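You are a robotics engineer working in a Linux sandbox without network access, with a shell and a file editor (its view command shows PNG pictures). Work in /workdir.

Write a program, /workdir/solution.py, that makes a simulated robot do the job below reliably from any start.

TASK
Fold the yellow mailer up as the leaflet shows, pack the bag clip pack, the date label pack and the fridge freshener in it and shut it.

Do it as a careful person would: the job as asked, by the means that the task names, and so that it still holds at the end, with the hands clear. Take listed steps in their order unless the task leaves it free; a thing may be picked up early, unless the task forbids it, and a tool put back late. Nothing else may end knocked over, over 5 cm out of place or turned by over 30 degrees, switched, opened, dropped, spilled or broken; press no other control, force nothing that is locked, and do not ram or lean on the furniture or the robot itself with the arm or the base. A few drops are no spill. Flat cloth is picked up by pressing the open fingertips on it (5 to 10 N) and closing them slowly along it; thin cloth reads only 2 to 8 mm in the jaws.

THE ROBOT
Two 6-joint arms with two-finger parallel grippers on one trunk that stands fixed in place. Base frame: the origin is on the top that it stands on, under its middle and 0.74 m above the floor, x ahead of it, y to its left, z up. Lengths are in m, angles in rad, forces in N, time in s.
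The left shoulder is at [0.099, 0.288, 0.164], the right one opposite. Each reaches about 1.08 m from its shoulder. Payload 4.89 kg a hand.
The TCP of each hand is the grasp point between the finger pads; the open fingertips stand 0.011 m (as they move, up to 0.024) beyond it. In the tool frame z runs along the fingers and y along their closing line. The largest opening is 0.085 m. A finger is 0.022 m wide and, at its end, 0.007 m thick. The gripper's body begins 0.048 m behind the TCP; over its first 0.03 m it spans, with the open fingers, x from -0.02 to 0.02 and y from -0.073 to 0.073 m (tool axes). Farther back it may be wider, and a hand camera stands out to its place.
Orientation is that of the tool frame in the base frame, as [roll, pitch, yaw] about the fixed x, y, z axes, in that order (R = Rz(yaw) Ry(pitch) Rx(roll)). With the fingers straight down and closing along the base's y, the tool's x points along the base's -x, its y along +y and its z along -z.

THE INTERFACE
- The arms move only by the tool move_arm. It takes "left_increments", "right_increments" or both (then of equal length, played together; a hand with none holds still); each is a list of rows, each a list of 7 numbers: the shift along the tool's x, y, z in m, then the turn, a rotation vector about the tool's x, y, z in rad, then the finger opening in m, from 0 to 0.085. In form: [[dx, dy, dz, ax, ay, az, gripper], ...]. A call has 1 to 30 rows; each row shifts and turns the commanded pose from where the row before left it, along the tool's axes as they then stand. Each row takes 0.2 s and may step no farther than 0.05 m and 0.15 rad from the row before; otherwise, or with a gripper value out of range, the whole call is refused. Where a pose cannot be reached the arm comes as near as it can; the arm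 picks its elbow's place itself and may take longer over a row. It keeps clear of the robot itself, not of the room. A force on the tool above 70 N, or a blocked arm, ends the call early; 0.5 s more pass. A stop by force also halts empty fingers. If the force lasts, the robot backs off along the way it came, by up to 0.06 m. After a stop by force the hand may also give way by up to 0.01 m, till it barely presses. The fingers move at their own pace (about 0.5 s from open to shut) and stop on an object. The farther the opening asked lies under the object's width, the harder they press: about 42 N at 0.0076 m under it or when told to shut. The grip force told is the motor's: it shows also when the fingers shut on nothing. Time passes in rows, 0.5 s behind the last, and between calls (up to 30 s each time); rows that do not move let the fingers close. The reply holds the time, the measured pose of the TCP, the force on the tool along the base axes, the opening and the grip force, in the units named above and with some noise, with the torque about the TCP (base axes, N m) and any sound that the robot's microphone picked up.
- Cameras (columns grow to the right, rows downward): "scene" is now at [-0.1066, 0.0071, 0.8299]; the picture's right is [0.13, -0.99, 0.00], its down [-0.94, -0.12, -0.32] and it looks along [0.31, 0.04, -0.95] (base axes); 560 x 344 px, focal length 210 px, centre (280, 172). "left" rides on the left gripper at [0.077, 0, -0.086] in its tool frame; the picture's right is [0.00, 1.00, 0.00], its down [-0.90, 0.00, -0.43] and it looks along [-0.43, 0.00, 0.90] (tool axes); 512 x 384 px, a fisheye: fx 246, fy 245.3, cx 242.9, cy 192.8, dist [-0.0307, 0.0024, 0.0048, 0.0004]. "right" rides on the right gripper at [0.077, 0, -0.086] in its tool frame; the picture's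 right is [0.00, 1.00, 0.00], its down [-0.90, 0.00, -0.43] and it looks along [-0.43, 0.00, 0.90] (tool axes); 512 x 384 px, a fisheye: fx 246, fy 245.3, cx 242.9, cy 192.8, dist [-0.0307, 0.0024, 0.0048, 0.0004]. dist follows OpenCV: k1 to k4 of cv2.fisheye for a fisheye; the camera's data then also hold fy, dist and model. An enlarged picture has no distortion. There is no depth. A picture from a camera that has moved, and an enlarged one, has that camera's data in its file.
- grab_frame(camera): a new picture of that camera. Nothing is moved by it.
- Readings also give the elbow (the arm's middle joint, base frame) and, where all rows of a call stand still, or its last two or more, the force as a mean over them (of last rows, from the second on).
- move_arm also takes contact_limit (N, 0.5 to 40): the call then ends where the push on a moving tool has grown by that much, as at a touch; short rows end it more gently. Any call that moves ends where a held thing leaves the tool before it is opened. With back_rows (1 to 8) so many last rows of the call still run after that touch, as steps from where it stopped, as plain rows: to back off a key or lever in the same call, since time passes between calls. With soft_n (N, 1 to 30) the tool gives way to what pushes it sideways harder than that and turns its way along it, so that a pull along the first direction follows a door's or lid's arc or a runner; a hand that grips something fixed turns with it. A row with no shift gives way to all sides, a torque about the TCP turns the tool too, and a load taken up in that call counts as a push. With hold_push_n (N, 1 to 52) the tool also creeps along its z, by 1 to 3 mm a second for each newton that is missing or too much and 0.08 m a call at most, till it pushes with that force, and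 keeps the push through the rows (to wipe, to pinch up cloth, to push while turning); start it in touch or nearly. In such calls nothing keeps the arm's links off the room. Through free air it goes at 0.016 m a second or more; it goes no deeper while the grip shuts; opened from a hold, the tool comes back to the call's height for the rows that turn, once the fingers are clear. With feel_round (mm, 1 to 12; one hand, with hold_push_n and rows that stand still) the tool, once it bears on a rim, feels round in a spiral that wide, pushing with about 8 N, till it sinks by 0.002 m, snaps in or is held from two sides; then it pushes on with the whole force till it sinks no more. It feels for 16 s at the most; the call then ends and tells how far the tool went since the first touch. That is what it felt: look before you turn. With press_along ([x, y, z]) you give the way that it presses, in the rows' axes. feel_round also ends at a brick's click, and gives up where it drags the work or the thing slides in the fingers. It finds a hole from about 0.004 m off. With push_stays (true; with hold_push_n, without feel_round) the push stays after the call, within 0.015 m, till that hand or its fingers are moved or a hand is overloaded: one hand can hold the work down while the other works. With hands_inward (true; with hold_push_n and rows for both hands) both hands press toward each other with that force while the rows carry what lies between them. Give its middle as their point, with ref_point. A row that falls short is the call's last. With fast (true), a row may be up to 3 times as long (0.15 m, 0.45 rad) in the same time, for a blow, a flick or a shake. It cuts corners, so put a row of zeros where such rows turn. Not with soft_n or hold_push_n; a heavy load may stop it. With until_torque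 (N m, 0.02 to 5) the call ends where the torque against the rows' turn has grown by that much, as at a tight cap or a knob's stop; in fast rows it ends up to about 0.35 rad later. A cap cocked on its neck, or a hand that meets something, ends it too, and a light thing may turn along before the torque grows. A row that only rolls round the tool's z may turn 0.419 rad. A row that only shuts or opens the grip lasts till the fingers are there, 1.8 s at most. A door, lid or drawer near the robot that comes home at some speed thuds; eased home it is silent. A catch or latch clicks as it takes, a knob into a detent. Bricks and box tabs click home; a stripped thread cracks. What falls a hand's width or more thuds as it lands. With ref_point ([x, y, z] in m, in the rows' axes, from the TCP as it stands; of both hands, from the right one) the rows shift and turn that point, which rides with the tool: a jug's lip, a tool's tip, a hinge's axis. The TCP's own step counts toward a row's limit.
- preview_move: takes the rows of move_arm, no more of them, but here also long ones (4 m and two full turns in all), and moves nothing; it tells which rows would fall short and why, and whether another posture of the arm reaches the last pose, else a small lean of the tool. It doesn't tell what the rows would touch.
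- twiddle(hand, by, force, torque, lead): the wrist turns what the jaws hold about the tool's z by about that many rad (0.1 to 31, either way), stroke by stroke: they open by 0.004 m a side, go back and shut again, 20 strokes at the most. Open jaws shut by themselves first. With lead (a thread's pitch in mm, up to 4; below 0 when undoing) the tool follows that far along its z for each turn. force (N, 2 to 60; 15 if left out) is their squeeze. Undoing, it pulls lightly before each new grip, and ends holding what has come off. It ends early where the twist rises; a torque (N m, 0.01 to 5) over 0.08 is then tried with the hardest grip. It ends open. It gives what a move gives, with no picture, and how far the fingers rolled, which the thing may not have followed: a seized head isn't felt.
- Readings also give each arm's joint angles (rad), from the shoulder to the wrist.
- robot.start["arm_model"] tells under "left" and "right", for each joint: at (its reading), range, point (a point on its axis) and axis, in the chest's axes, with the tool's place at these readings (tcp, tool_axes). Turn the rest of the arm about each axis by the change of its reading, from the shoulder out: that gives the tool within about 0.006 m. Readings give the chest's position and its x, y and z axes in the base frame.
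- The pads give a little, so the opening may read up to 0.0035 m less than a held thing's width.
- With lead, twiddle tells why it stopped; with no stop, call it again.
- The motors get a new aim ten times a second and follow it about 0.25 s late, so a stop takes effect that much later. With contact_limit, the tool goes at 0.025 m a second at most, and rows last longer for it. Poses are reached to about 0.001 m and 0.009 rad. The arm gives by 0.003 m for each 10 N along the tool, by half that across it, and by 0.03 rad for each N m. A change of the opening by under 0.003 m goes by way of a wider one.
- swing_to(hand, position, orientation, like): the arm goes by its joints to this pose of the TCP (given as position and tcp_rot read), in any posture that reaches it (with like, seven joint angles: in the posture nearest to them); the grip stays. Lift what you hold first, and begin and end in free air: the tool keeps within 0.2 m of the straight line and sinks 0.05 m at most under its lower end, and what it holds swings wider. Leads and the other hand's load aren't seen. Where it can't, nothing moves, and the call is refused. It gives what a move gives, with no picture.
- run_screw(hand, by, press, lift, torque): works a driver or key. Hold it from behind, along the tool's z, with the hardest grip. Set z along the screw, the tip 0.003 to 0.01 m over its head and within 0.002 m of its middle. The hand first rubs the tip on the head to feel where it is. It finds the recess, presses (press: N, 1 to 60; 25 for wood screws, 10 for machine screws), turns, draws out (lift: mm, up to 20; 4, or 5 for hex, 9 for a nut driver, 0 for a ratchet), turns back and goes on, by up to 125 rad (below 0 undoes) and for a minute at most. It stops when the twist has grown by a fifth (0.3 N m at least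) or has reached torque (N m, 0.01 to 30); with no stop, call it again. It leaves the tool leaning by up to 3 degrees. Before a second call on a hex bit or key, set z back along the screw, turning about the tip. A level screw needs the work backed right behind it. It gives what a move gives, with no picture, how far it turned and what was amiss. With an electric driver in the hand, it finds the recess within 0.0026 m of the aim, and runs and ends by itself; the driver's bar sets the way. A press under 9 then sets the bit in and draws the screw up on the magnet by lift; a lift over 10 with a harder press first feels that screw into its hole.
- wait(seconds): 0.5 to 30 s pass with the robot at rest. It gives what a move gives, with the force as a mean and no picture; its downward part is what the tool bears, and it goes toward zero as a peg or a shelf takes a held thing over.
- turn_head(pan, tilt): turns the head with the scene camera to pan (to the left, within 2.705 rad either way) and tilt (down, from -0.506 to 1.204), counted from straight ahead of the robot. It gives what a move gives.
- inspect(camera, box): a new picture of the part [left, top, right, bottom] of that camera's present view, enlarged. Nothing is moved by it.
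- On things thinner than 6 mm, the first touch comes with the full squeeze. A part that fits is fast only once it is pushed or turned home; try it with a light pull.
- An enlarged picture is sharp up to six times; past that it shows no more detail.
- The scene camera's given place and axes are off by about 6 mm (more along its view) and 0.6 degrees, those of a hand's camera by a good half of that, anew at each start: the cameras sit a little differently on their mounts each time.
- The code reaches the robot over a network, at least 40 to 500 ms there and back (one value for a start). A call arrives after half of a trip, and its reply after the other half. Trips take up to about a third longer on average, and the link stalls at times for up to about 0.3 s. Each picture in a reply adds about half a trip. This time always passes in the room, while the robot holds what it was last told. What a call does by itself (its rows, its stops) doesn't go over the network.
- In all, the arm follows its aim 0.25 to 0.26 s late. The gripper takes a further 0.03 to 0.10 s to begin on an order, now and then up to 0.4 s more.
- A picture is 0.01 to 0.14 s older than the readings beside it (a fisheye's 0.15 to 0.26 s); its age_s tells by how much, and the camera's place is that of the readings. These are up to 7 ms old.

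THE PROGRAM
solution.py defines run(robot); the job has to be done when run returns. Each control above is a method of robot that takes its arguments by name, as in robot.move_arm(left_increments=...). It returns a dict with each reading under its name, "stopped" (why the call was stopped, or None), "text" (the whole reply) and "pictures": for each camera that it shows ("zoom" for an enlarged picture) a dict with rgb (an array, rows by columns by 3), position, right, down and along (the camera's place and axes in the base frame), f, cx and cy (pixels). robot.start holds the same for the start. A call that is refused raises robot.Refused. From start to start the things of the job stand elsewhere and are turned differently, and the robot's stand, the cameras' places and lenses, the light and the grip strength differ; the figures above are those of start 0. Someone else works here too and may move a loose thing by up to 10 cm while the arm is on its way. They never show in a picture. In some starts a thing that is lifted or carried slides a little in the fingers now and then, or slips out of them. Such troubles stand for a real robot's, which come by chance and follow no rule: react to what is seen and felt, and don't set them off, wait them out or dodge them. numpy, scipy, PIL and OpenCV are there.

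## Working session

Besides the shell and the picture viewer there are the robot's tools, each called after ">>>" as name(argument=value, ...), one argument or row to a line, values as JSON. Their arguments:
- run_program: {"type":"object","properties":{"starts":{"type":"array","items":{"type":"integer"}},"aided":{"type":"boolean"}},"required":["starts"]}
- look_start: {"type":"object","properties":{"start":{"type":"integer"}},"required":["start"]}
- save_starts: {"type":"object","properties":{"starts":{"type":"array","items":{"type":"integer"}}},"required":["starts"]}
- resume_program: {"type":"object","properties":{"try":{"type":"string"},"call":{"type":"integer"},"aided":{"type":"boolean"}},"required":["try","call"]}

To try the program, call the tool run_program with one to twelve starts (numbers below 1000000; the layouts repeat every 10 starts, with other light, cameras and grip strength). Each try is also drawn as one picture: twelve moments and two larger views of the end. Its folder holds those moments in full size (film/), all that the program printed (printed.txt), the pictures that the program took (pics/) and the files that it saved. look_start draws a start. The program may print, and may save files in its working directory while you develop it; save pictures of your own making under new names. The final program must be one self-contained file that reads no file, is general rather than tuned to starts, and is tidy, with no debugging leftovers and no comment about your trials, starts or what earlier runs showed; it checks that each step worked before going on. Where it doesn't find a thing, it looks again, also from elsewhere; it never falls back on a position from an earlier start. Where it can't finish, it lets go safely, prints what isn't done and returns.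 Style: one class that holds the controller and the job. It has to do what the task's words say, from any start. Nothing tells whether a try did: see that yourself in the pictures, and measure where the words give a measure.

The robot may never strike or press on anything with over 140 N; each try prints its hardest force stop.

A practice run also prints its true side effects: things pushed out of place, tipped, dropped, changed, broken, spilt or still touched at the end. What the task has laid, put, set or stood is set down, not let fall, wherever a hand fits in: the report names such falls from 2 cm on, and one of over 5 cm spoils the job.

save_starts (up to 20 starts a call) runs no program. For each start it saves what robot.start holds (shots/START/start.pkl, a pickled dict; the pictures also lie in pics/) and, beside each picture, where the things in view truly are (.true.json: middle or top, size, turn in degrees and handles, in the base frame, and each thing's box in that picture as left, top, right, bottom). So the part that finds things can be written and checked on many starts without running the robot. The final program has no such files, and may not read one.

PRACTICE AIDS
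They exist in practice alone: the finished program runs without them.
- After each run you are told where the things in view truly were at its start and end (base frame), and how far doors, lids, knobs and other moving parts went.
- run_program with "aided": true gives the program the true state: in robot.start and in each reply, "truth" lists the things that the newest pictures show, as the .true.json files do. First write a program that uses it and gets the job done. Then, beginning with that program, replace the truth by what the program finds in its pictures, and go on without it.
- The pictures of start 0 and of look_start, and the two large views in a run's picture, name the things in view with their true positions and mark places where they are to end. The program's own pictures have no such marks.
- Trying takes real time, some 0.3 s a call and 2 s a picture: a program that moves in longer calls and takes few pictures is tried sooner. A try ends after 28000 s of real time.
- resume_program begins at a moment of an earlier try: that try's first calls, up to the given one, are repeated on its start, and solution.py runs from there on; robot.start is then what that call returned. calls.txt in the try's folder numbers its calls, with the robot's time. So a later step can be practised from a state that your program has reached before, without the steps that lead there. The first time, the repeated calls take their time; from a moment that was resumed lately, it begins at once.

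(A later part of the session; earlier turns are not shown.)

```bash
cd /workdir && cat src/00_head.py src/05_paths.py
```

```text
"""Fold a roll-end mailer, pack three small packs in it and shut it, with two arms.

Hand poses are those of the shut fingertips. The mailer's own axes start in the middle of its
floor: x runs to its right side wall, y to its lid, z up. Angles of creases are in degrees.
The steps are written for a leaflet on the robot's right; with one on its left they are done mirrored.
"""
import copy
import re
from types import SimpleNamespace

import cv2
import numpy as np
from scipy.spatial import cKDTree
from scipy.spatial.transform import Rotation

HANDS = ("left", "right")
OTHER = {"left": "right", "right": "left"}
X, Y, UP = np.eye(3)
MIRROR = np.array([1, -1, 1])

# Gripper: the shut tips lie TIP beyond the TCP; PAD is half their size along the tool's x and y.
TIP = 0.0243
PAD = (0.011, 0.0075)
STIFFNESS = 3600.0
SCOOP_OPENING = 0.05

# Right arm (the left one is its mirror image): shoulder, link lengths and joint ranges.
SHOULDER = np.array([0.06, -0.42, 0.164])
BASES = np.array([SHOULDER, SHOULDER * MIRROR])
UPPER, FORE, WRIST_1, WRIST_2, FLANGE = 0.425, 0.392, 0.134, 0.100, 0.242
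JOINT_LOW = np.array([-2.967, -1.658, 0.25, -1.152, 0.30, -3.054])
JOINT_HIGH = np.array([2.967, 1.955, 2.862, 4.765, 2.84, 3.054])
LINK_RADII = np.array([0.065, 0.06, 0.05, 0.055, 0.038, 0.04, 0.04, 0.04, 0.04, 0.018, 0.012, 0.012, 0.022])
SELF_MARGIN = np.array([[0.04 if 5 <= j <= 7 and i <= 2 else 0.03 if j >= 8 and i <= 4 else -1.0
                         for j in range(13)] for i in range(13)])
OTHER_MARGIN = np.array([[0.03 if min(i, j) <= 2 else 0.02 if min(i, j) <= 4 else 0.008 for j in range(13)] for i in range(13)])
MAST = (np.array([[0, 0, 0.05], [-0.09, 0, 0.11], [0.0, 0, 0.12]]),
        np.array([[0, 0, 0.06], [0.045, 0, 0.11], [-0.13, 0, 0.8]]), np.array([0.05, 0.028, 0.024]))

# The blank: thickness, and the distances of its creases and edges from the middle of the floor.
CARD, DOUBLE_WALL = 0.003, 0.0098
HALF_X, HALF_Y, WALL = 0.103, 0.0565, 0.073
WALL_TOP, INNER, SIDE_END = 0.1762, 0.183, 0.2535
EAR, EAR_END, WING, WING_END = 0.100, 0.151, 0.092, 0.155
LID, FLAP, FLAP_END = 0.1296, 0.2389, 0.305

# Card springs back by nearly half, so front and back wall are pushed this far over to stay upright.
OVERFOLD = {"front": 159, "back": 153}

# The packs: length, width and height.
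PACKS = {"date label pack": (0.085, 0.050, 0.016), "fridge freshener": (0.075, 0.045, 0.017),
         "bag clip pack": (0.100, 0.045, 0.018)}

# What a pixel may show.
HIDDEN, GREY, TABLE, YELLOW, WHITE, RED, GREEN, BLUE = range(8)
PACK_COLOURS = {"date label pack": BLUE, "fridge freshener": GREEN, "bag clip pack": RED}
LEAFLET_LEAN = 30

# Places (x, y, turn) of the mailer at which both arms can do the steps, with its lid away from the robot.
FOR_WALLS, FOR_RIGHT, FOR_LEFT, FOR_LID = np.array([(0.195, 0.152, -90), (0.275, 0.145, -90), (0.275, -0.145, -90), (0.235, 0, -90)])


def blank_panels():
    """Name: (parent, point of its crease, way from the crease into the panel, outline lying flat)."""
    def strip(x0, x1, y0, y1):
        return [(x0, y0), (x1, y0), (x1, y1), (x0, y1)]

    corner = [(0.065 + 0.022 * np.cos(a), FLAP_END - 0.022 + 0.022 * np.sin(a)) for a in np.radians([0, 30, 60, 90])]
    panels = {
        "floor": (None, None, None, strip(-HALF_X, HALF_X, -HALF_Y, HALF_Y)),
        "front": ("floor", (0, -HALF_Y), (0, -1), strip(-EAR, EAR, -LID, -HALF_Y)),
        "back": ("floor", (0, HALF_Y), (0, 1), strip(-EAR, EAR, HALF_Y, LID)),
        "lid": ("back", (0, LID), (0, 1), strip(-WING, WING, LID, FLAP)),
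        "flap": ("lid", (0, FLAP), (0, 1),
                 [(0.087, FLAP)] + corner + [(-x, y) for x, y in corner[::-1]] + [(-0.087, FLAP)]),
    }
    ear = [(EAR, 0.0595), (EAR_END, 0.0595), (EAR_END, 0.111), (0.127, 0.125), (EAR, 0.127)]
    wing = [(WING, 0.131), (0.112, 0.138), (0.135, 0.155), (WING_END, 0.179), (WING_END, 0.209), (WING, 0.231)]
    inner = [(INNER, -0.0535), (SIDE_END, -0.051), (SIDE_END, 0.051), (INNER, 0.0535)]
    for side in (1, -1):
        for name, parent, crease, outline in (
                ("outer", "floor", HALF_X, strip(HALF_X, WALL_TOP, -0.058, 0.058)),
                ("top", ("outer", side), WALL_TOP, strip(WALL_TOP, INNER, -0.0535, 0.0535)),
                ("inner", ("top", side), INNER, inner),
                ("front ear", "front", EAR, [(x, -y) for x, y in ear]),
                ("back ear", "back", EAR, ear),
                ("wing", "lid", WING, wing)):
            panels[name, side] = (parent, (side * crease, 0), (side, 0), [(side * x, y) for x, y in outline])
    return panels


PANELS = blank_panels()


class Failed(Exception):
    """A step that did not work."""


def unit(v):
    v = np.asarray(v, float)
    return v / np.linalg.norm(v)


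def cross(a, b):
    return np.array([a[1] * b[2] - a[2] * b[1], a[2] * b[0] - a[0] * b[2], a[0] * b[1] - a[1] * b[0]])


def turn(axis, degrees):
    return Rotation.from_rotvec(np.radians(degrees) * np.asarray(axis, float)).as_matrix()


def heading(degrees):
    return np.array([np.cos(np.radians(degrees)), np.sin(np.radians(degrees)), 0.0])


def axes(z, x):
    """Tool axes from the way of the fingers and, roughly, the side that the camera is on."""
    z = unit(z)
    x = unit(np.asarray(x, float) - z * np.dot(x, z))
    return np.column_stack([x, cross(z, x), z])


def leaning(toward, degrees, camera):
    """Fingers down and the camera on one side; then the hand leans over toward another."""
    return turn(unit(cross(UP, toward)), degrees) @ axes(-UP, camera)


def tip_on(point, normal, tool):
    """Where the shut tips are when their edge or corner touches a face at this point."""
    return point + sum(half * np.tanh(8 * normal @ tool[:, i]) * tool[:, i] for i, half in enumerate(PAD))


def tips_short(opening):
    """How far the tips stand back from their shut place as the jaws open."""
    return 0.0567 - np.sqrt(0.057 ** 2 - (opening / 2 - 0.006) ** 2)


def joints_for(hand, tip, tool):
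    """The six joint angles for a pose, elbow up, or None."""
    mirror = MIRROR if hand == "left" else 1
    z, x = tool[:, 2] * mirror, tool[:, 0] * mirror
    wrist = tip * mirror - (FLANGE + TIP) * z - SHOULDER
    radius = np.hypot(wrist[0], wrist[1])
    if radius <= WRIST_1 + 0.01:
        return None
    pan = (np.arctan2(wrist[1], wrist[0]) - np.arcsin(WRIST_1 / radius) + np.pi) % (2 * np.pi) - np.pi
    out = np.array([np.cos(pan), np.sin(pan), 0])
    normal = cross(UP, out)
    link = unit(cross(z, normal) + 1e-9)
    end = wrist - WRIST_2 * link
    reach, height = end @ out, end[2]
    bend = (reach ** 2 + height ** 2 - UPPER ** 2 - FORE ** 2) / (2 * UPPER * FORE)
    if abs(bend) >= 1:
        return None
    elbow = np.arccos(bend)
    lift = np.arctan2(reach, height) - np.arctan2(FORE * np.sin(elbow), UPPER + FORE * bend)
    first = JOINT_LOW[3] - 0.18
    pitch = (lift + elbow + np.pi / 2 - np.arctan2(link @ out, link[2]) - first) % (2 * np.pi) + first
    return np.array([pan, lift, elbow, pitch, np.arccos(np.clip(z @ normal, -1, 1)),
                     np.arctan2(-x @ cross(z, link), -x @ link)])


def arm_at(hand, q, opening=0.0, loaded=False):
    """The pose of the tips at these joint angles, and the arm as capsules (ends, ends, radii)."""
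    out = np.array([np.cos(q[0]), np.sin(q[0]), 0])
    n = cross(UP, out)
    upper, fore, link = (np.sin(a) * out + np.cos(a) * UP for a in (q[1], q[1] + q[2], q[1] + q[2] - q[3] + np.pi / 2))
    elbow = SHOULDER + UPPER * upper
    joint = elbow + FORE * fore
    wrist = joint + WRIST_1 * n + WRIST_2 * link
    z = np.sin(q[4]) * cross(n, link) + np.cos(q[4]) * n
    x = -np.cos(q[5]) * link - np.sin(q[5]) * cross(z, link)
    y, tcp, half = cross(z, x), wrist + FLANGE * z, opening / 2
    knuckle = (0.05 + 0.3 * half) * y
    ends = np.array([
        (SHOULDER - 0.164 * UP, SHOULDER + 0.02 * UP), (SHOULDER + 0.038 * n, SHOULDER + 0.158 * n),
        (SHOULDER + 0.138 * n, SHOULDER + 0.138 * n + 0.4 * upper), (elbow + 0.027 * n, elbow + 0.147 * n),
        (elbow + 0.007 * n, joint + 0.007 * n), (joint - 0.006 * n, joint + 0.134 * n),
        (wrist - 0.12 * link, wrist), (wrist - 0.02 * z, wrist + 0.07 * z), (wrist + 0.07 * z, tcp - 0.09 * z),
        (tcp - 0.07 * z - knuckle, tcp - 0.07 * z + knuckle),
        (tcp + 0.012 * z + (half + 0.002) * y, tcp - 0.035 * z + (half + 0.018) * y),
        (tcp + 0.012 * z - (half + 0.002) * y, tcp - 0.035 * z - (half + 0.018) * y),
        (tcp - 0.10 * z + 0.04 * x, tcp - 0.10 * z + 0.08 * x)])
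    if loaded:
        ends[10:12] = [(edge - 0.045 * x, edge + 0.045 * x) for edge in ends[10:12, 0]]
    mirror = MIRROR if hand == "left" else 1
    ends, z, x = ends * mirror, z * mirror, x * mirror
    return tcp * mirror + TIP * z, np.column_stack([x, cross(z, x), z]), (ends[:, 0], ends[:, 1], LINK_RADII)


def joint_distance(a, b):
    return np.linalg.norm((a - b) * (0.6, 0.6, 0.5, 0.3, 0.25, 0.1))


def way_length(way):
    return sum(joint_distance(a, b) for a, b in zip(way, way[1:]))


def capsule_gaps(one, two):
    u, v = (one[1] - one[0])[:, None], (two[1] - two[0])[None]
    w = one[0][:, None] - two[0][None]
    uu, vv, uv, uw, vw = ((a * b).sum(-1) for a, b in ((u, u), (v, v), (u, v), (u, w), (v, w)))
    s = np.clip((uv * vw - uw * vv) / np.maximum(uu * vv - uv * uv, 1e-12), 0, 1)
    t = np.clip((uv * s + vw) / vv, 0, 1)
    s = np.clip((uv * t - uw) / uu, 0, 1)
    return np.linalg.norm(w + u * s[..., None] - v * t[..., None], axis=-1) - one[2][:, None] - two[2][None]


def point_gap(capsules, points):
    start, end, radius = capsules
    way = end - start
    length = (way * way).sum(1)
    along = points @ way.T - (start * way).sum(1)
    share = np.clip(along / length, 0, 1)
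    square = (points ** 2).sum(1)[:, None] - 2 * points @ start.T + (start ** 2).sum(1) - share * (2 * along - share * length)
    return (np.sqrt(np.maximum(square.min(0), 0)) - radius).min()


def panel_frames(place, creases):
    """For each panel the turn and shift that take it from the flat blank's middle plane to the base frame."""
    frames = {"floor": (turn(UP, place[2]), np.array([place[0], place[1], CARD / 2]))}
    for name, (parent, point, way, _) in list(PANELS.items())[1:]:
        rotation, shift = frames[parent]
        point, fold = np.array([*point, 0.0]), turn((way[1], -way[0], 0), creases[name])
        frames[name] = (rotation @ fold, shift + rotation @ (point - fold @ point))
    return frames


def outline_points(outline, step):
    corners = np.array(outline, float)
    return np.concatenate([np.linspace(a, b, int(np.linalg.norm(b - a) / step) + 1, endpoint=False)
                           for a, b in zip(corners, np.roll(corners, -1, 0))])


def panel_points(outline):
    rim = outline_points(outline, 0.014)
    middle = rim.mean(0)
    flat = np.concatenate([rim, middle + 0.6 * (rim[::2] - middle), middle + 0.25 * (rim[::5] - middle)])
    return np.column_stack([flat, np.zeros(len(flat))])


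PANEL_POINTS = {name: panel_points(panel[3]) for name, panel in PANELS.items()}
FLAT = dict.fromkeys(list(PANELS)[1:], 0.0)
FLAT_POINTS = np.concatenate(list(PANEL_POINTS.values()))


def placed(points, place):
    return points @ turn(UP, place[2]).T + (place[0], place[1], 0)


def nearest(one, two):
    """The least distance, seen from above, between two sets of points."""
    return cKDTree(two[:, :2]).query(one[:, :2])[0].min() if len(two) else 1.0


def pack_points(name, place):
    length, width, height = PACKS[name]
    grid = np.meshgrid(np.linspace(-length, length, 6) / 2, np.linspace(-width, width, 3) / 2, [height])
    return placed(np.reshape(grid, (3, -1)).T, place)


def route_between(*places):
    """Places of the mailer in small steps from one to the next."""
    legs = [np.linspace(a, b, int(np.abs((b - a) / (0.012, 0.012, 4)).max()) + 1, endpoint=False)
            for a, b in zip(places, places[1:])]
    return np.concatenate(legs + [places[-1:]])


def on_panel(hinge, out, angle, radius, tool):
    """The tips touching the underside of a panel that has been raised by angle from the way out."""
    a = np.radians(angle)
    along, under = np.cos(a) * out + np.sin(a) * UP, np.sin(a) * out - np.cos(a) * UP
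    return tip_on(hinge + CARD / 2 * (UP + under) + radius * along, under, tool)


def on_wall(hinge, out, angle, tool):
    """The tips pushing a wall over. They slide toward its crease, so that their friction keeps the blank from moving."""
    a = np.radians(angle)
    along, under = np.cos(a) * out + np.sin(a) * UP, np.sin(a) * out - np.cos(a) * UP
    radius = np.interp(angle, (65, 124, 160), (0.063, 0.056, 0.048))
    return hinge + CARD / 2 * (UP + under) + radius * along + PAD[0] * abs(under @ tool[:, 0]) * under


def on_edge(hinge, out, angle, length, tool, overlap=0.0):
    """The side of the fingers against the free edge of a panel, with the tips reaching past it by overlap."""
    a = np.radians(angle)
    along, under = np.cos(a) * out + np.sin(a) * UP, np.sin(a) * out - np.cos(a) * UP
    across = unit(out - tool[:, 2] * (out @ tool[:, 2]))
    width = sum(half * abs(across @ tool[:, i]) for i, half in enumerate(PAD))
    return hinge + CARD / 2 * (UP + under) + length * along + width * across + overlap * tool[:, 2]


def pad_at(point, out, tool, opening):
    """The open hand with the end of its outer finger's pad at a point."""
    across = np.sign(tool[:, 1] @ out) * tool[:, 1]
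    return point - opening / 2 * across + tips_short(opening) * tool[:, 2], tool, opening


def pad_on_edge(hinge, out, angle, length, tool, opening=SCOOP_OPENING, overlap=0.0):
    """The open hand with the pad of its outer finger against the free edge of a panel."""
    a = np.radians(angle)
    along, under = np.cos(a) * out + np.sin(a) * UP, np.sin(a) * out - np.cos(a) * UP
    return pad_at(hinge + CARD / 2 * (UP + under) + length * along + overlap * tool[:, 2], out, tool, opening)


def roll_path(side, start):
    """The open hand stands a side wall up with its inner finger and rolls the inner wall over, up to the ears."""
    out, path = side * X, []
    tool = leaning(out, 15, -Y)
    for angle in np.append(np.arange(start, 85, 10), 90):
        a = np.radians(angle)
        touch = HALF_X * out + 0.122 * (np.cos(a) * out + np.sin(a) * UP) + 0.013 * out
        path.append(pad_at(touch, -out, tool, 0.065))
    for angle in np.arange(15, 121, 15):
        a, lean = np.radians(angle), np.interp(angle, (100, 150), (15, 0))
        crease = HALF_X * out + (WALL + CARD / 2) * UP + (INNER - WALL_TOP) * (np.cos(a / 2) * UP - np.sin(a / 2) * out)
        face = np.cos(a) * out + np.sin(a) * UP
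        touch = crease + 0.045 * (np.cos(a) * UP - np.sin(a) * out) + CARD / 2 * face
        touch += out * np.interp(angle, (15, 60, 90, 105), (0.012, 0.0075, 0.004, 0))
        apart = (HALF_X + 0.003 - touch @ out) / np.cos(np.radians(lean)) if angle > 90 else 0.065
        path.append(pad_at(touch, -out, turn(X, 18 * angle / 120) @ leaning(out, lean, -Y), apart))
    return path


def reroll_path(side, start):
    """The open hand takes a rolled side wall that has sprung back between its fingers, and stands it up again."""
    hinge, (tip, tool, opening) = side * HALF_X * X, roll_path(side, 80)[-1]
    swings = [turn(side * Y, angle) for angle in np.linspace(90 - start, 0, 10)]
    return [(hinge + swing @ (tip - hinge), swing @ tool, opening) for swing in swings]


def ear_path(side, end, wall_angle, top):
    """Round an ear of the front (end -1) or back (end 1) wall, pushing it low down and near its tip."""
    path, height, tilt = [], 0.021, np.radians(wall_angle)
    for angle in np.linspace(-25, top, 25):
        a = np.radians(angle)
        along, normal = np.array([side * np.cos(a), -end * np.sin(a), 0]), np.array([side * np.sin(a), end * np.cos(a), 0])
        swing = np.interp(angle, (-25, 30, 125), (-3, 8, -35)) if end > 0 else np.clip(angle - 110, -10, 5)
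        toward = heading(swing) * (side, 1, 1)
        tool = leaning(toward, 46, toward) if end > 0 else leaning(toward, 35, heading(swing - np.interp(angle, (-10, 80), (0, 90))) * (side, 1, 1))
        point = np.array([side * EAR, end * (HALF_Y + height / np.tan(tilt)), 0]) + 0.037 * along + CARD / 2 * normal
        tip = tip_on(point, normal, tool)
        path.append((np.array([tip[0], tip[1], 0.015]), tool))
    return [(path[0][0] + 0.028 * end * Y, path[0][1])] + path


def outer_face(creases, panel, x, y):
    """A point of the flat blank on the outer face of a panel, that face's normal, and where the blank's y now points."""
    rotation, shift = panel_frames((0, 0, 0), creases)[panel]
    return rotation @ (x, y, -CARD / 2) + shift, -rotation[:, 2], rotation[:, 1]


def wing_path(side, creases, top):
    """Round a wing of the standing lid with the shut fingers, till it lies nearly on the lid."""
    path = []
    for angle in np.linspace(-22, top, 26):
        gives = np.interp(angle, (0, 45, 90, 170), (0, 8, 0, -10))
        point, normal, along = outer_face({**creases, ("wing", side): angle, "lid": creases["lid"] + gives},
                                          ("wing", side), side * (WING + 0.046), LID + 0.062)
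        tool = axes(-along - np.interp(angle, (0, 60), (0.4, 0.55)) * normal, -Y)
        path.append((tip_on(point, normal, tool), tool))
    return path


def flap_path(creases, camera):
    """The tuck flap between the fingers, turned forward about its crease while the lid leans back."""
    path = []
    for angle in np.linspace(0, 105, 16):
        point, normal, along = outer_face({**creases, "flap": angle, "lid": creases["lid"] - 0.15 * angle}, "flap", 0, FLAP + 0.03)
        path.append((point - CARD / 2 * normal, axes(-along, camera)))
    return path


def closing_path(creases, camera):
    """The front finger of the open hand brings the lid down by its flap and tucks that in; the rear one presses it home."""
    path, opening, start = [], 0.044, 180 - creases["back"] - creases["lid"]
    for rise in [*np.arange(start, 52, -5), *[rise for rise in range(50, -1, -2) if rise < start + 6]]:
        shape = {**creases, "lid": 180 - creases["back"] - rise, "flap": np.interp(rise, (32, 50, 75), (108, 92, creases["flap"] + 8))}
        tool = leaning(Y, np.interp(rise, (0, 14, 24, 32, 50, 110), (14, 4, -22, -22, -8, 40)), camera)
        by_flap = pad_at(outer_face(shape, "flap", 0, FLAP + 0.028)[0], -Y, tool, opening)
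        by_lid = pad_at(outer_face(shape, "lid", 0, FLAP - 0.028)[0], Y, tool, opening)
        share = np.interp(rise, (24, 32), (1, 0))
        path.append((share * by_lid[0] + (1 - share) * by_flap[0], tool, opening))
    return path
```

```bash
cd /workdir && cat src/10_motion.py src/15_look.py
```

```text
class MailerJob:
    """The controller of both arms, and the job."""

    def __init__(self, robot):
        self.robot = robot
        self.mirrored = False
        self.begin(robot.start)
        self.random = np.random.default_rng(0)
        self.place = np.zeros(3)
        self.creases = dict(FLAT)
        self.packs = {}
        self.carried = self.taken = None
        self.clicks = 0
        self.dead_ends = []
        self.room = np.zeros((0, 3))
        self.table = (-0.2, 0.6, -0.8, 0.8)
        self.walls = (-1.0, 2.0)
        self.packed = []
        self.locked = []
        self.loose = ()
        self.calibrated = False
        self.overview = None
        self.mounts = {camera: np.zeros(6) for camera in ("scene", *HANDS)}
        self.mount_doubts = {"scene": np.array([0.006, 0.006, 0.012, 0.6, 0.6, 0.6]),
                             **dict.fromkeys(HANDS, np.repeat([0.0035, 0.35], 3))}

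    @staticmethod
    def expect(condition, trouble):
        if not condition:
            raise Failed(trouble)

    # ---- The robot, seen directly or in the mirror ----

    def begin(self, reply):
        self.read(reply)
        self.aim = {hand: self.measured(hand) for hand in HANDS}
        self.opening = {hand: min(0.085, self.reply[hand + "_gripper_width"]) for hand in HANDS}

    def real(self, name):
        """The robot's own name for a hand or a camera."""
        return OTHER.get(name, name) if self.mirrored else name

    def read(self, reply):
        self.reply = dict(reply)
        for hand in HANDS:
            for name, signs in (("position", MIRROR), ("tcp_rot", -MIRROR), ("wrist_force", MIRROR), ("gripper_width", 1), ("joint angles", 1)):
                self.reply[f"{hand}_{name}"] = np.multiply(reply[f"{self.real(hand)}_{name}"], signs if self.mirrored else 1)

    def send(self, rows, options):
        signs = MIRROR if self.mirrored else np.ones(3)
        given = {self.real(hand) + "_increments": (own * np.r_[signs, signs * signs[1], 1]).tolist() for hand, own in rows.items()}
        given.update({name: (value * signs).tolist() if name == "press_along" else value for name, value in options.items()})
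        self.read(self.robot.move_arm(**given))

    def picture(self, camera, box):
        if box is None:
            picture = self.robot.grab_frame(camera=self.real(camera))["pictures"][self.real(camera)]
        else:
            picture = self.robot.inspect(camera=self.real(camera), box=box)["pictures"]["zoom"]
        return {**picture, **{name: picture[name] * MIRROR for name in ("position", "right", "down", "along") if self.mirrored}}

    # ---- Moving ----

    def measured(self, hand):
        tool = Rotation.from_euler("xyz", self.reply[hand + "_tcp_rot"]).as_matrix()
        return np.array(self.reply[hand + "_position"]) + TIP * tool[:, 2], tool

    def force(self, hand):
        return np.array(self.reply[hand + "_wrist_force"])

    def at(self, tip, tool, opening=0.0):
        """A pose given in the mailer's axes, in the base frame."""
        rotation = turn(UP, self.place[2])
        return rotation @ tip + (self.place[0], self.place[1], 0), rotation @ tool, opening

    def rows(self, hand, poses, step):
        """The rows of move_arm that lead through these poses, each with the number of the pose that it leads to."""
        (tip, tool), rows = self.aim[hand], []
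        for number, (goal, goal_tool, opening) in enumerate(poses):
            spin = Rotation.from_matrix(tool.T @ goal_tool).as_rotvec()
            count = int(max(np.linalg.norm(goal - tip) / step, np.linalg.norm(spin) / 0.145)) + 1
            shift, roll = (goal - tip) / count, Rotation.from_rotvec(spin / count).as_matrix()
            for _ in range(count):
                rows.append([*(tool.T @ shift + TIP * (UP - roll[:, 2])), *(spin / count), opening, number])
                tool = tool @ roll
            tip, tool = goal, goal_tool
        return rows

    def move(self, paths, step=0.045, goes_on=3, **options):
        """Lead one hand or both through their poses. Returns why the move ended early, if it did."""
        rows = {hand: self.rows(hand, poses, step) for hand, poses in paths.items()}
        pressing = {hand: self.force(hand)[2] for hand in HANDS if hand not in paths and self.force(hand)[2] > 15}
        count = max(len(own) for own in rows.values())
        for own in rows.values():
            own += [[0.0] * 6 + own[-1][6:]] * (count - len(own))
        trouble, first = None, 0
        for first in range(0, count, 30):
            self.send({hand: np.array(own[first:first + 30])[:, :7] for hand, own in rows.items()}, options)
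            self.clicks += self.reply["text"].partition("heard:")[2].partition("\n")[0].count("click")
            trouble = self.reply["stopped"] or ("out of reach" if "out of reach" in self.reply["text"] else None)
            if trouble:
                break
        for hand, poses in paths.items():
            self.aim[hand], self.opening[hand] = poses[-1][:2], poses[-1][2]
            if trouble or "hold_push_n" in options or np.linalg.norm(self.force(hand)) < 1.8:
                self.take_aim(hand)
        if trouble and len(paths) == 1:
            self.take_aim(OTHER[hand])
        if trouble and "held thing left" in trouble and goes_on and not self.carried:
            # Card that springs off the fingers stops the arms as a lost load would.
            row = min(count - 1, first + int(re.search(r"row (\d+)", trouble + " row 1")[1]) - 1)
            for hand, newtons in pressing.items():
                self.bear_down(hand, newtons)
            return self.move({hand: poses[rows[hand][row][7]:] for hand, poses in paths.items()}, step, goes_on - 1, **options)
        if not trouble and not options and goes_on and max(np.linalg.norm(self.aim[hand][0] - poses[-1][0]) for hand, poses in paths.items()) > 0.004:
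            return self.move({hand: poses[-1:] for hand, poses in paths.items()}, step, 0)
        return trouble

    def take_aim(self, hand):
        """Work out where the arm is told to be from where it is and what it bears."""
        (tip, tool), force = self.measured(hand), self.force(hand)
        if np.linalg.norm(force) > 2.5:
            tip = tip - 0.00015 * (force + tool[:, 2] * (force @ tool[:, 2]))
        self.aim[hand] = (tip, tool)

    def go_both(self, paths, **options):
        trouble = self.move(paths, **options)
        if trouble:
            raise Failed(f"a move was stopped: {trouble}")

    def go(self, hand, *poses, **options):
        self.go_both({hand: poses}, **options)

    def shifted(self, hand, shift, opening=None):
        tip, tool = self.aim[hand]
        return tip + shift, tool, self.opening[hand] if opening is None else opening

    # ---- Finding a free way ----

    def obstacles(self, lowest=0.006, packs=True):
        """Points on the mailer where it is higher than lowest, on the packs and on the fixed things."""
        points = np.concatenate([PANEL_POINTS[name] @ rotation.T + shift
                                 for name, (rotation, shift) in panel_frames(self.place, self.creases).items()])
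        lying = [pack_points(*pack) for pack in self.packs.items() if packs]
        return np.concatenate([points[points[:, 2] > lowest], self.room, *lying, [[0, 0, 0]]])

    def arm(self, hand, pose=None):
        """The capsules of an arm, at a pose or where it is now."""
        if pose is None:
            return arm_at(hand, np.delete(self.reply[hand + "_joint angles"], 2), self.opening[hand])[2]
        return arm_at(hand, joints_for(hand, *pose[:2]), pose[2])[2]

    def clearances(self, hand, q, opening, other, points):
        """Room to spare: in the joints, to the arm itself, the mast, the other arm, the things and the table."""
        if q is None:
            return np.full(6, -1.0)
        arm = arm_at(hand, q, opening, self.carried == hand)[2]
        moving = (arm[0][1:], arm[1][1:], arm[2][1:] - 0.012 * (np.arange(12) == 0))
        reach = UPPER * np.sin(q[1]) + FORE * np.sin(q[1] + q[2]) + WRIST_2 * np.cos(q[1] + q[2] - q[3])
        ahead = np.array(moving[:2])[..., 0]
        to_walls = (np.minimum(ahead - self.walls[0], self.walls[1] - ahead) - moving[2]).min()
        return np.array([min(0.2 * (np.minimum(q - JOINT_LOW, JOINT_HIGH - q).min() - 0.05), reach - 0.09),
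                         (capsule_gaps(arm, arm) - SELF_MARGIN).min(), capsule_gaps(arm, MAST).min(),
                         (capsule_gaps(arm, other) - OTHER_MARGIN).min(), min(point_gap(moving, points), to_walls),
                         (np.minimum(moving[0][:, 2], moving[1][:, 2]) - moving[2]).min()])

    def room_for(self, hand, poses, other=None):
        """The least room that an arm has on these poses, not counting the mailer and the packs."""
        other = other or self.arm(OTHER[hand])
        points = np.concatenate([self.room, [[0, 0, 0]]])
        joints = [joints_for(hand, tip, tool) for tip, tool, _ in poses]
        if any(q is None for q in joints) or np.abs(np.diff(joints + joints[-1:], axis=0)).max() > 2.5:
            return -1.0
        return min(self.clearances(hand, q, pose[2], other, points)[:5].min() for q, pose in zip(joints, poses))

    def plan(self, hand, pose):
        """Joint angles that lead to a pose without touching anything."""
        start, goal = joints_for(hand, *self.aim[hand]), joints_for(hand, *pose[:2])
        if start is None or goal is None:
            raise Failed(f"the {self.real(hand)} hand cannot reach its place")
        scene = (max(pose[2], self.opening[hand]), self.arm(OTHER[hand]), self.obstacles())
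        wanted = np.array([0.0, 0.006, 0.012, 0.03, 0.025, 0.035])
        ends = [(q, np.minimum(self.clearances(hand, q, *scene) - 0.002, wanted)) for q in (start, goal)]
        known = {}

        def free(q):
            needed = np.min([least + 0.12 * max(0, joint_distance(q, end) - 0.03) for end, least in ends] + [wanted], axis=0)
            return np.all(self.clearances(hand, q, *scene) >= needed)

        def joined(a, b):
            key, count = (*a, *b), int(joint_distance(a, b) / 0.015) + 1
            if key not in known:
                known[key] = free(b) and all(free(a + (b - a) * (i + 1) / count) for i in self.random.permutation(count - 1))
            return known[key]

        def raised(q, height, upright):
            tip, tool, _ = arm_at(hand, q)
            if upright:
                tip, tool = tip - 0.1 * tool[:, 2] * (1, 1, 0), axes(-UP, tool[:, 0] - tool[2, 0] * np.sign(tool[2, 2]) * tool[:, 2])
            higher = joints_for(hand, np.array([tip[0], tip[1], max(height, tip[2])]), tool)
            return q if higher is None or abs(higher[5] - q[5]) > 1.5 else higher

        over = [[start, raised(start, height, first), raised(goal, height, second), goal]
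                for height in (0.12, 0.2, 0.3, 0.38) for first in (False, True) for second in (False, True)]
        for x, y, z in ((0.30, 0.22, 0.33), (0.36, 0.33, 0.33)):
            aside = joints_for(hand, np.array([x, y if hand == "left" else -y, z]), axes(-UP, -X))
            aside[5] = (start[5] + goal[5]) / 2
            over += [[start, raised(start, first, False), aside, raised(goal, second, False), goal]
                     for first in (0.12, 0.25) for second in (0.12, 0.25)]
        for radius, z in ((0.29, 0.2), (0.25, 0.42)):
            drawn_in = joints_for("right", SHOULDER * (1, 1, 0) + (radius, 0, z), axes(-UP, -X))
            over += [[start, raised(start, height, False), *[np.r_[q[0], drawn_in[1:5], q[5]] for q in (start, goal)],
                      raised(goal, height, False), goal] for height in (0.12, 0.25)]
        for way in [[start, goal]] + sorted(over, key=way_length):
            if all(joined(a, b) for a, b in zip(way, way[1:])):
                return self.shortened(way, joined)
        ways = [way for way in (self.search(hand, start, goal, joined) for _ in range(3)) if way]
        if not ways:
            self.dead_ends.append((hand, pose[0]))
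            raise Failed(f"there is no free way for the {self.real(hand)} hand")
        return min((self.shortened(way, joined) for way in ways), key=way_length)

    def search(self, hand, start, goal, joined):
        """Grow two trees of free ways till they meet."""
        trees = [[[start]], [[goal]]]
        for attempt in range(300):
            own, other = trees[attempt % 2], trees[1 - attempt % 2]
            kind, near = self.random.random(), own[self.random.integers(len(own))][-1]
            if kind < 0.3:
                sample = joints_for(hand, self.random.uniform((0.2, -0.5, 0.15), (0.45, 0.5, 0.5)), axes(-UP, -X))
                if sample is not None:
                    sample[5] = start[5] + (goal[5] - start[5]) * self.random.random()
            elif kind < 0.7:
                tip, tool, _ = arm_at(hand, near)
                sample = joints_for(hand, tip + self.random.normal((0, 0, 0.08), 0.05), tool)
            else:
                sample = start + (goal - start) * self.random.random(6) + self.random.normal(0, 0.4, 6)
            if sample is None:
                continue
            branch = min(own, key=lambda way: joint_distance(way[-1], sample))
            if joined(branch[-1], sample):
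                own.append(branch + [sample])
                for twig in sorted(other, key=lambda way: joint_distance(way[-1], sample))[:2]:
                    if joined(sample, twig[-1]):
                        return (own[-1] + twig[::-1])[::-1 if attempt % 2 else 1]
        return None

    def shortened(self, way, joined):
        for _ in range(20 * (len(way) > 2)):
            i, j = sorted(self.random.integers(len(way) - 1, size=2))
            a, b = (way[k] + (way[k + 1] - way[k]) * self.random.random() for k in (i, j))
            if i < j and joined(a, b):
                way = way[:i + 1] + [a, b] + way[j + 1:]
        return way

    def travel(self, hand, pose):
        """Go to a pose through free air, and ease into it."""
        way = self.plan(hand, pose)
        dense = np.concatenate([np.linspace(a, b, int(np.abs(b - a).max() / 0.02) + 1, endpoint=False)
                                for a, b in zip(way, way[1:])] + [way[-1:]])
        places = [arm_at(hand, q)[:2] for q in dense]
        cost = np.cumsum([0] + [max(np.linalg.norm(b[0] - a[0]) / 0.036,
                                    Rotation.from_matrix(a[1].T @ b[1]).magnitude() / 0.115)
                                for a, b in zip(places, places[1:])])
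        marks = [*np.arange(0.5, cost[-1] - 0.9, 1.0), max(0, cost[-1] - 0.6), max(0, cost[-1] - 0.15)]
        poses = [(*places[i], pose[2]) for i in np.searchsorted(cost, marks)]
        self.go(hand, *poses, pose, pose)

    def make_way(self, hand, wait=None):
        """Send the other hand to where it waits."""
        wait = wait or self.rest_poses(OTHER[hand])[0]
        if np.linalg.norm(wait[0] - self.aim[OTHER[hand]][0]) > 0.02:
            if capsule_gaps(self.arm(OTHER[hand], wait), self.arm(hand)).min() < 0.03:
< truncated lines 276-304 >
...f.corrected(view, self.mounts[camera])

    @staticmethod
    def corrected(view, error):
        """Put a picture's camera where it really sits on its mount."""
        view.position, view.axes = view.given[0] + view.mount @ error[:3], turn(view.mount @ error[3:], 1) @ view.given[1]
        return view

    def close_up(self, points):
        """The scene camera's enlarged picture of these points."""
        pixels = projected(self.overview, points)
        size = np.array(self.overview.kinds.shape[::-1])
        low = np.clip(pixels.min(0) - 10, 0, size - 60)
        return self.view("scene", [int(edge) for edge in (*low, *np.clip(pixels.max(0) + 10, low + 60, size))])

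    def look_around(self):
        self.overview = self.view("scene")
        tiles = [self.close_up(grid(self.table[:2], (y - 0.27, y + 0.27), [0])) for y in (-0.5, 0, 0.5)]
        return tiles + [self.view(hand) for hand in HANDS]

    def lookouts(self):
        """Pictures of the whole table, with the hands at one place after another."""
        yield self.look_around()
        for spots in (((0.30, 0.45), (0.30, -0.45)), ((0.32, 0.12), (0.25, -0.66)), ((0.25, 0.66), (0.32, -0.12)),
                      ((-0.05, 0.72), (-0.05, -0.72))):
            for hand, (x, y) in sorted(zip(HANDS, spots), key=lambda each: -abs(each[1][1])):
                self.travel(hand, (np.array([x, y, 0.40]), axes(-UP, unit((0.06 - x, np.sign(y) * 0.42 - y, 0))), 0.07))
            yield self.look_around()

    def survey(self):
        """Find the table's edges, the blank, the leaflet and the packs."""
        farthest = max(self.robot.start[hand + "_position"][0] for hand in HANDS)
        self.read(self.robot.turn_head(pan=0.0, tilt=1.2))
        self.go_both({hand: [self.shifted(hand, (-0.04, 0, 0.40 - self.aim[hand][0][2]))] for hand in HANDS})
        views = []
        for number, more in enumerate(self.lookouts()):
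            views += more
            self.find_table(views, farthest)
            if self.find_blank(views):
                self.find_leaflet(views)
                if self.room[:, 1].sum() > 0 and not self.mirrored:
                    self.mirrored, self.room = True, self.room * MIRROR
                    self.begin(self.robot.wait(seconds=0.5))
                    return self.survey()
                if number and self.spot_packs(views, list(PACKS)):
                    return self.locate()
        raise Failed("the mailer and the three packs were not all found")

    def find_table(self, views, farthest):
        xs, ys = np.arange(-0.6, 0.9, 0.01), np.arange(-1.2, 1.2, 0.01)
        kinds = np.array([kinds_at(view, grid(xs, ys, [0])) for view in views]).reshape(len(views), len(xs), len(ys))
        top = np.isin(kinds, (TABLE, YELLOW)).sum(0) - 0.4 * np.isin(kinds, (GREY, WHITE)).sum(0)

        def extent(values, gains):
            middle = np.argmin(np.abs(values - 0.06))
            return values[middle - np.argmax(np.cumsum(gains[middle::-1]))], values[middle + np.argmax(np.cumsum(gains[middle:]))]

        near, far = extent(xs, top[:, np.abs(ys) < 0.45].sum(1))
        self.table = (near, far, *extent(ys, top[(near < xs) & (xs < far)].sum(0)))
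        # A wall may stand right at the table's far edge, unless a hand has been beyond it.
        self.walls = (min(near, -0.3), far + (0.005 if farthest < far + 0.03 else 0.45))

    def table_spots(self, step):
        return grid(np.arange(*self.table[:2], step), np.arange(*self.table[2:], step), [0])

    def find_blank(self, views):
        spots = self.table_spots(0.02)
        kinds = np.array([kinds_at(view, spots) for view in views])
        spots = spots[(kinds == YELLOW).sum(0) > (kinds == TABLE).sum(0)]
        places = (spots[:, None] + grid([0], [0], np.arange(-180, 180, 8))).reshape(-1, 3)
        score, place = best_match(views, blank_template(), places, (0.02, 0.02, 8))
        if score > 0.5:
            self.place = place
        return score > 0.5

    def find_leaflet(self, views):
        """The leaflet stands fixed on the table, in the arms' way; it is told from the blank by its drawings."""
        views = [copy.copy(view) for view in views]
        for view in views:
            blank = np.zeros(view.kinds.shape, np.uint8)
            for _, _, _, outline in PANELS.values():
                corners = projected(view, placed(np.insert(outline_points(outline, 0.03), 2, 0, axis=1), self.place))
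                cv2.fillPoly(blank, [corners.astype(np.int32)], 1)
            view.kinds = np.where(cv2.dilate(blank, np.ones((15, 15))) & (view.kinds == YELLOW), TABLE, view.kinds)
        spots = self.table_spots(0.025)
        drawn = np.array([kinds_at(view, spots + 0.05 * UP) == YELLOW for view in views]).any(0)
        places = (spots[cKDTree(spots[drawn]).query(spots)[0] < 0.13][:, None] + grid([0], [0], np.arange(0, 360, 10))).reshape(-1, 3)
        behind = places[:, 0] - 0.1 * np.sin(np.radians(places[:, 2]))
        score, place = best_match(views, leaflet_template(), places[(self.table[0] < behind) & (behind < self.table[1])], (0.025, 0.025, 10))
        face = leaflet_face(np.linspace(-0.215, 0.215, 12), np.linspace(0.005, 0.31, 8))
        self.room = placed(np.concatenate([face, face[::2] * (1, -0.25, 1) + (0, 0.195, 0)]), place) if score > 0.9 else np.zeros((0, 3))
        return score, place

    def spot_packs(self, views, names):
        """Search the whole table for these packs. Returns whether all of them were found."""
        spots = self.table_spots(0.012)
        if self.creases["front"] > 45:
            spots = spots[np.abs(placed(spots - self.place * (1, 1, 0), (0, 0, -self.place[2]))[:, :2] / (HALF_X, HALF_Y)).max(1) > 1]
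        kinds = np.array([kinds_at(view, spots + 0.017 * UP) for view in views])
        for name in names:
            self.packs.pop(name, None)
            coloured = spots[(kinds == PACK_COLOURS[name]).any(0)]
            likely = spots[cKDTree(coloured).query(spots)[0] < 0.026] if len(coloured) else coloured
            places = (likely[:, None] + grid([0], [0], np.arange(0, 180, 15))).reshape(-1, 3)
            score, place = best_match(views, pack_template(name), places, (0.012, 0.012, 15))
            if score > 1.1:
                self.packs[name] = place
        return all(name in self.packs for name in names)

    def find_packs(self):
        """Find anew every pack that is not in the mailer."""
        views = []
        for more in self.lookouts():
            views += more
            if self.spot_packs(views, [name for name in PACKS if name not in self.packed]):
                return
        raise Failed("a pack is lost")

    def look_at_pack(self, hand, name):
        """Take a close look at a pack from a hand above it. Returns whether it is there."""
        places = self.packs[name] + grid(*[np.arange(-4, 5) * 0.008] * 2, np.arange(-30, 31, 10))
        score, place = best_match([self.view(hand)], pack_template(name), places, (0.008, 0.008, 10))
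        if score > 0.65:
            self.packs[name] = place
        return score > 0.65

    def doubts(self):
        """By how much each crease may have changed since it was last seen."""
        doubts = {name: 5.0 for name in FLAT}
        for side in (1, -1):
            chain = [("outer", side), ("top", side), ("inner", side)]
            if side in self.locked:
                doubts.update(dict.fromkeys(chain + [("front ear", side), ("back ear", side)], 0.3))
            elif abs(sum(self.creases[name] for name in chain)) < 4:
                doubts.update(dict.fromkeys(chain, 0.5))
            elif self.creases["inner", side] < 48:
                doubts["top", side] = 1.0
        if self.creases["front"] < 4:
            doubts = dict.fromkeys(FLAT, 0.3)
        return {**doubts, **dict.fromkeys(self.loose, 20.0)}

    def fit(self, views, place, creases, panels, reaches):
        """Fit the mailer's place and creases, and the cameras' mounts, to the edges of these panels in the pictures."""
        count = 3 + len(FLAT)
        before = np.concatenate([place, list(creases.values()), *self.mounts.values()])
        doubt = np.concatenate([(0.02, 0.02, 10), list(self.doubts().values()), *self.mount_doubts.values()])
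        now = before.copy()
        for reach in reaches:
            normal, aim = np.diag(doubt ** -2.0), (before - now) / doubt ** 2
            for view in views:
                own = count + 6 * list(self.mounts).index(view.camera) + np.arange(6)
                rows = edge_equations(self.corrected(view, now[own]), now[:3], dict(zip(FLAT, now[3:])), reach, panels)
                rows[:, count:-1] = rows[:, count:-1] @ np.kron(np.eye(2), view.mount)
                used = np.r_[:count, own]
                normal[np.ix_(used, used)] += rows[:, :-1].T @ rows[:, :-1]
                aim[used] += rows[:, :-1].T @ rows[:, -1]
            now += np.linalg.solve(normal, aim)
        spread, creases = np.sqrt(np.diag(np.linalg.inv(normal))), dict(zip(FLAT, now[3:]))
        found = edges_found(views, now[:3], creases, 0.002, panels)
        return SimpleNamespace(place=now[:3], creases=creases, mounts=dict(zip(self.mounts, now[count:].reshape(-1, 6))),
                               spread=dict(zip(FLAT, spread[3:])), share=found.sum() / (len(found) + 15))

    def carried_by(self, names):
        return np.any([~CARRIES["floor"]] + [CARRIES[name] for name in names], axis=0)

    def fit_place(self, views):
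        """Fit the panels that have not just been folded; if they are not where they were, search round about."""
        steady = ~self.carried_by(self.loose)
        found = self.fit(views, self.place, self.creases, steady, (0.014, 0.009, 0.006, 0.004, 0.003, 0.002))
        if found.share < 0.7:
            points = np.concatenate([PANEL_POINTS[name][::4] @ rotation.T + shift for (name, (rotation, shift)), used
                                     in zip(panel_frames((0, 0, 0), self.creases).items(), steady) if used])
            places = self.place + grid(*[np.arange(-8, 9) * 0.016] * 2, np.arange(-48, 49, 8))
            place = best_match(views, template((points, {YELLOW: 1, TABLE: -2, WHITE: -1})), places, (0.016, 0.016, 8))[1]
            other = self.fit(views, place, self.creases, steady, (0.014, 0.009, 0.006, 0.004, 0.003, 0.002))
            found = other if other.share > found.share + 0.03 else found
        return found

    def fit_mailer(self, views, trust):
        """Fit the mailer's place, try all angles for the creases that have just been folded, and fit everything.

        trust: how much it counts, for each degree, that a crease ends where folding usually leaves it.
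        """
        found = self.fit_place(views)
        creases = dict(found.creases)
        for view in views:
            self.corrected(view, found.mounts[view.camera])
        for name in self.loose:
            panels = CARRIES[name] & ~self.carried_by([other for other in self.loose if other != name and carries(name, other)])
            angles = np.arange(-30, 130, 1.5 if name in ("back", "lid") else 2.5)
            scores = [(edges_found(views, found.place, shape, 0.003, panels) - 0.42).sum() - 0.5 * table_through(views, found.place, shape, panels)
                      for shape in ({**creases, name: angle} for angle in angles)]
            creases[name] = angles[np.argmax(scores - trust * np.abs(angles - self.creases[name]))]
        return self.fit(views, found.place, creases, CARRIES["floor"], (0.008, 0.005, 0.003, 0.002, 0.002))

    def mailer_views(self):
        points = self.obstacles(lowest=-1, packs=False)[:len(FLAT_POINTS)]
        return [self.close_up(points)] + [self.view(hand) for hand in HANDS]

    def viewpoints(self, hand):
        """Poses from which a hand's camera looks at the mailer from the side, the nearest first."""
        scene, poses = (0.07, self.arm(OTHER[hand]), self.obstacles()), []
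        for out in map(heading, range(0, 360, 45)):
            for height in (0.17, 0.24, 0.31):
                pose = self.at(0.06 * out + height * UP, leaning(out, 20, out), 0.07)
                if (self.clearances(hand, joints_for(hand, *pose[:2]), *scene) > (0.01, 0.01, 0.015, 0.03, 0.03, 0)).all():
                    poses.append(pose)
                    break
        here = joints_for(hand, *self.aim[hand])
        return sorted(poses, key=lambda pose: joint_distance(here, joints_for(hand, *pose[:2])))

    def locate(self, trust=0.07):
        """Find the mailer and the angles of its creases. Where the pictures leave doubt, look from other sides too."""
        views = self.mailer_views()
        free = [hand for hand in HANDS if self.force(hand)[2] < 5 and self.carried != hand]
        others = ((hand, pose) for hand in free for pose in self.viewpoints(hand)[:3])
        while True:
            found = self.fit_mailer(views, trust)
            if found.share > 0.52 and all(found.spread[name] < 1.9 for name in self.loose):
                break
            hand, pose = next(others, (None, None))
            if hand is None:
                self.expect(found.share > 0.42, "the mailer is not seen well enough")
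                break
            self.travel(hand, pose)
            views = views + [self.view(hand)]
        self.place, self.creases, self.loose = found.place, found.creases, ()

    def confirm(self):
        """With the hands about to touch it, make sure that nobody has moved the mailer."""
        found = self.fit_place(self.mailer_views())
        off = np.abs(found.place - self.place) / ((0.004, 0.004, 2) if self.calibrated else (0.012, 0.012, 4))
        self.expect(found.share < 0.45 or off.max() < 1, "the mailer has been moved")

    def calibrate(self):
        """Look at the flat blank from several sides, to learn how the cameras really sit on their mounts."""
        views = []
        for hand in HANDS:
            self.make_way(hand)
            poses = self.viewpoints(hand)
            chosen = poses[:1]
            for _ in range(2):
                chosen.append(max(poses, key=lambda pose: min(np.linalg.norm(pose[1] - other[1]) for other in chosen)))
            for pose in sorted(chosen, key=lambda pose: joints_for(hand, *pose[:2])[5]):
                self.travel(hand, pose)
                views.append(self.view(hand))
            self.travel(hand, self.rest_poses(hand)[0])
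        views.append(self.close_up(placed(FLAT_POINTS, self.place)))
        found = self.fit(views, self.place, self.creases, CARRIES["floor"], (0.014, 0.009, 0.006, 0.004, 0.003, 0.002, 0.002))
        self.expect(min(edges_found([view], found.place, FLAT, 0.002, CARRIES["floor"]).mean() for view in views) > 0.6,
                    "the pictures of the blank do not agree")
        self.place, self.mounts, self.calibrated = found.place, found.mounts, True
        self.mount_doubts = {camera: np.repeat([0.0006, 0.06], 3) for camera in self.mounts}
```

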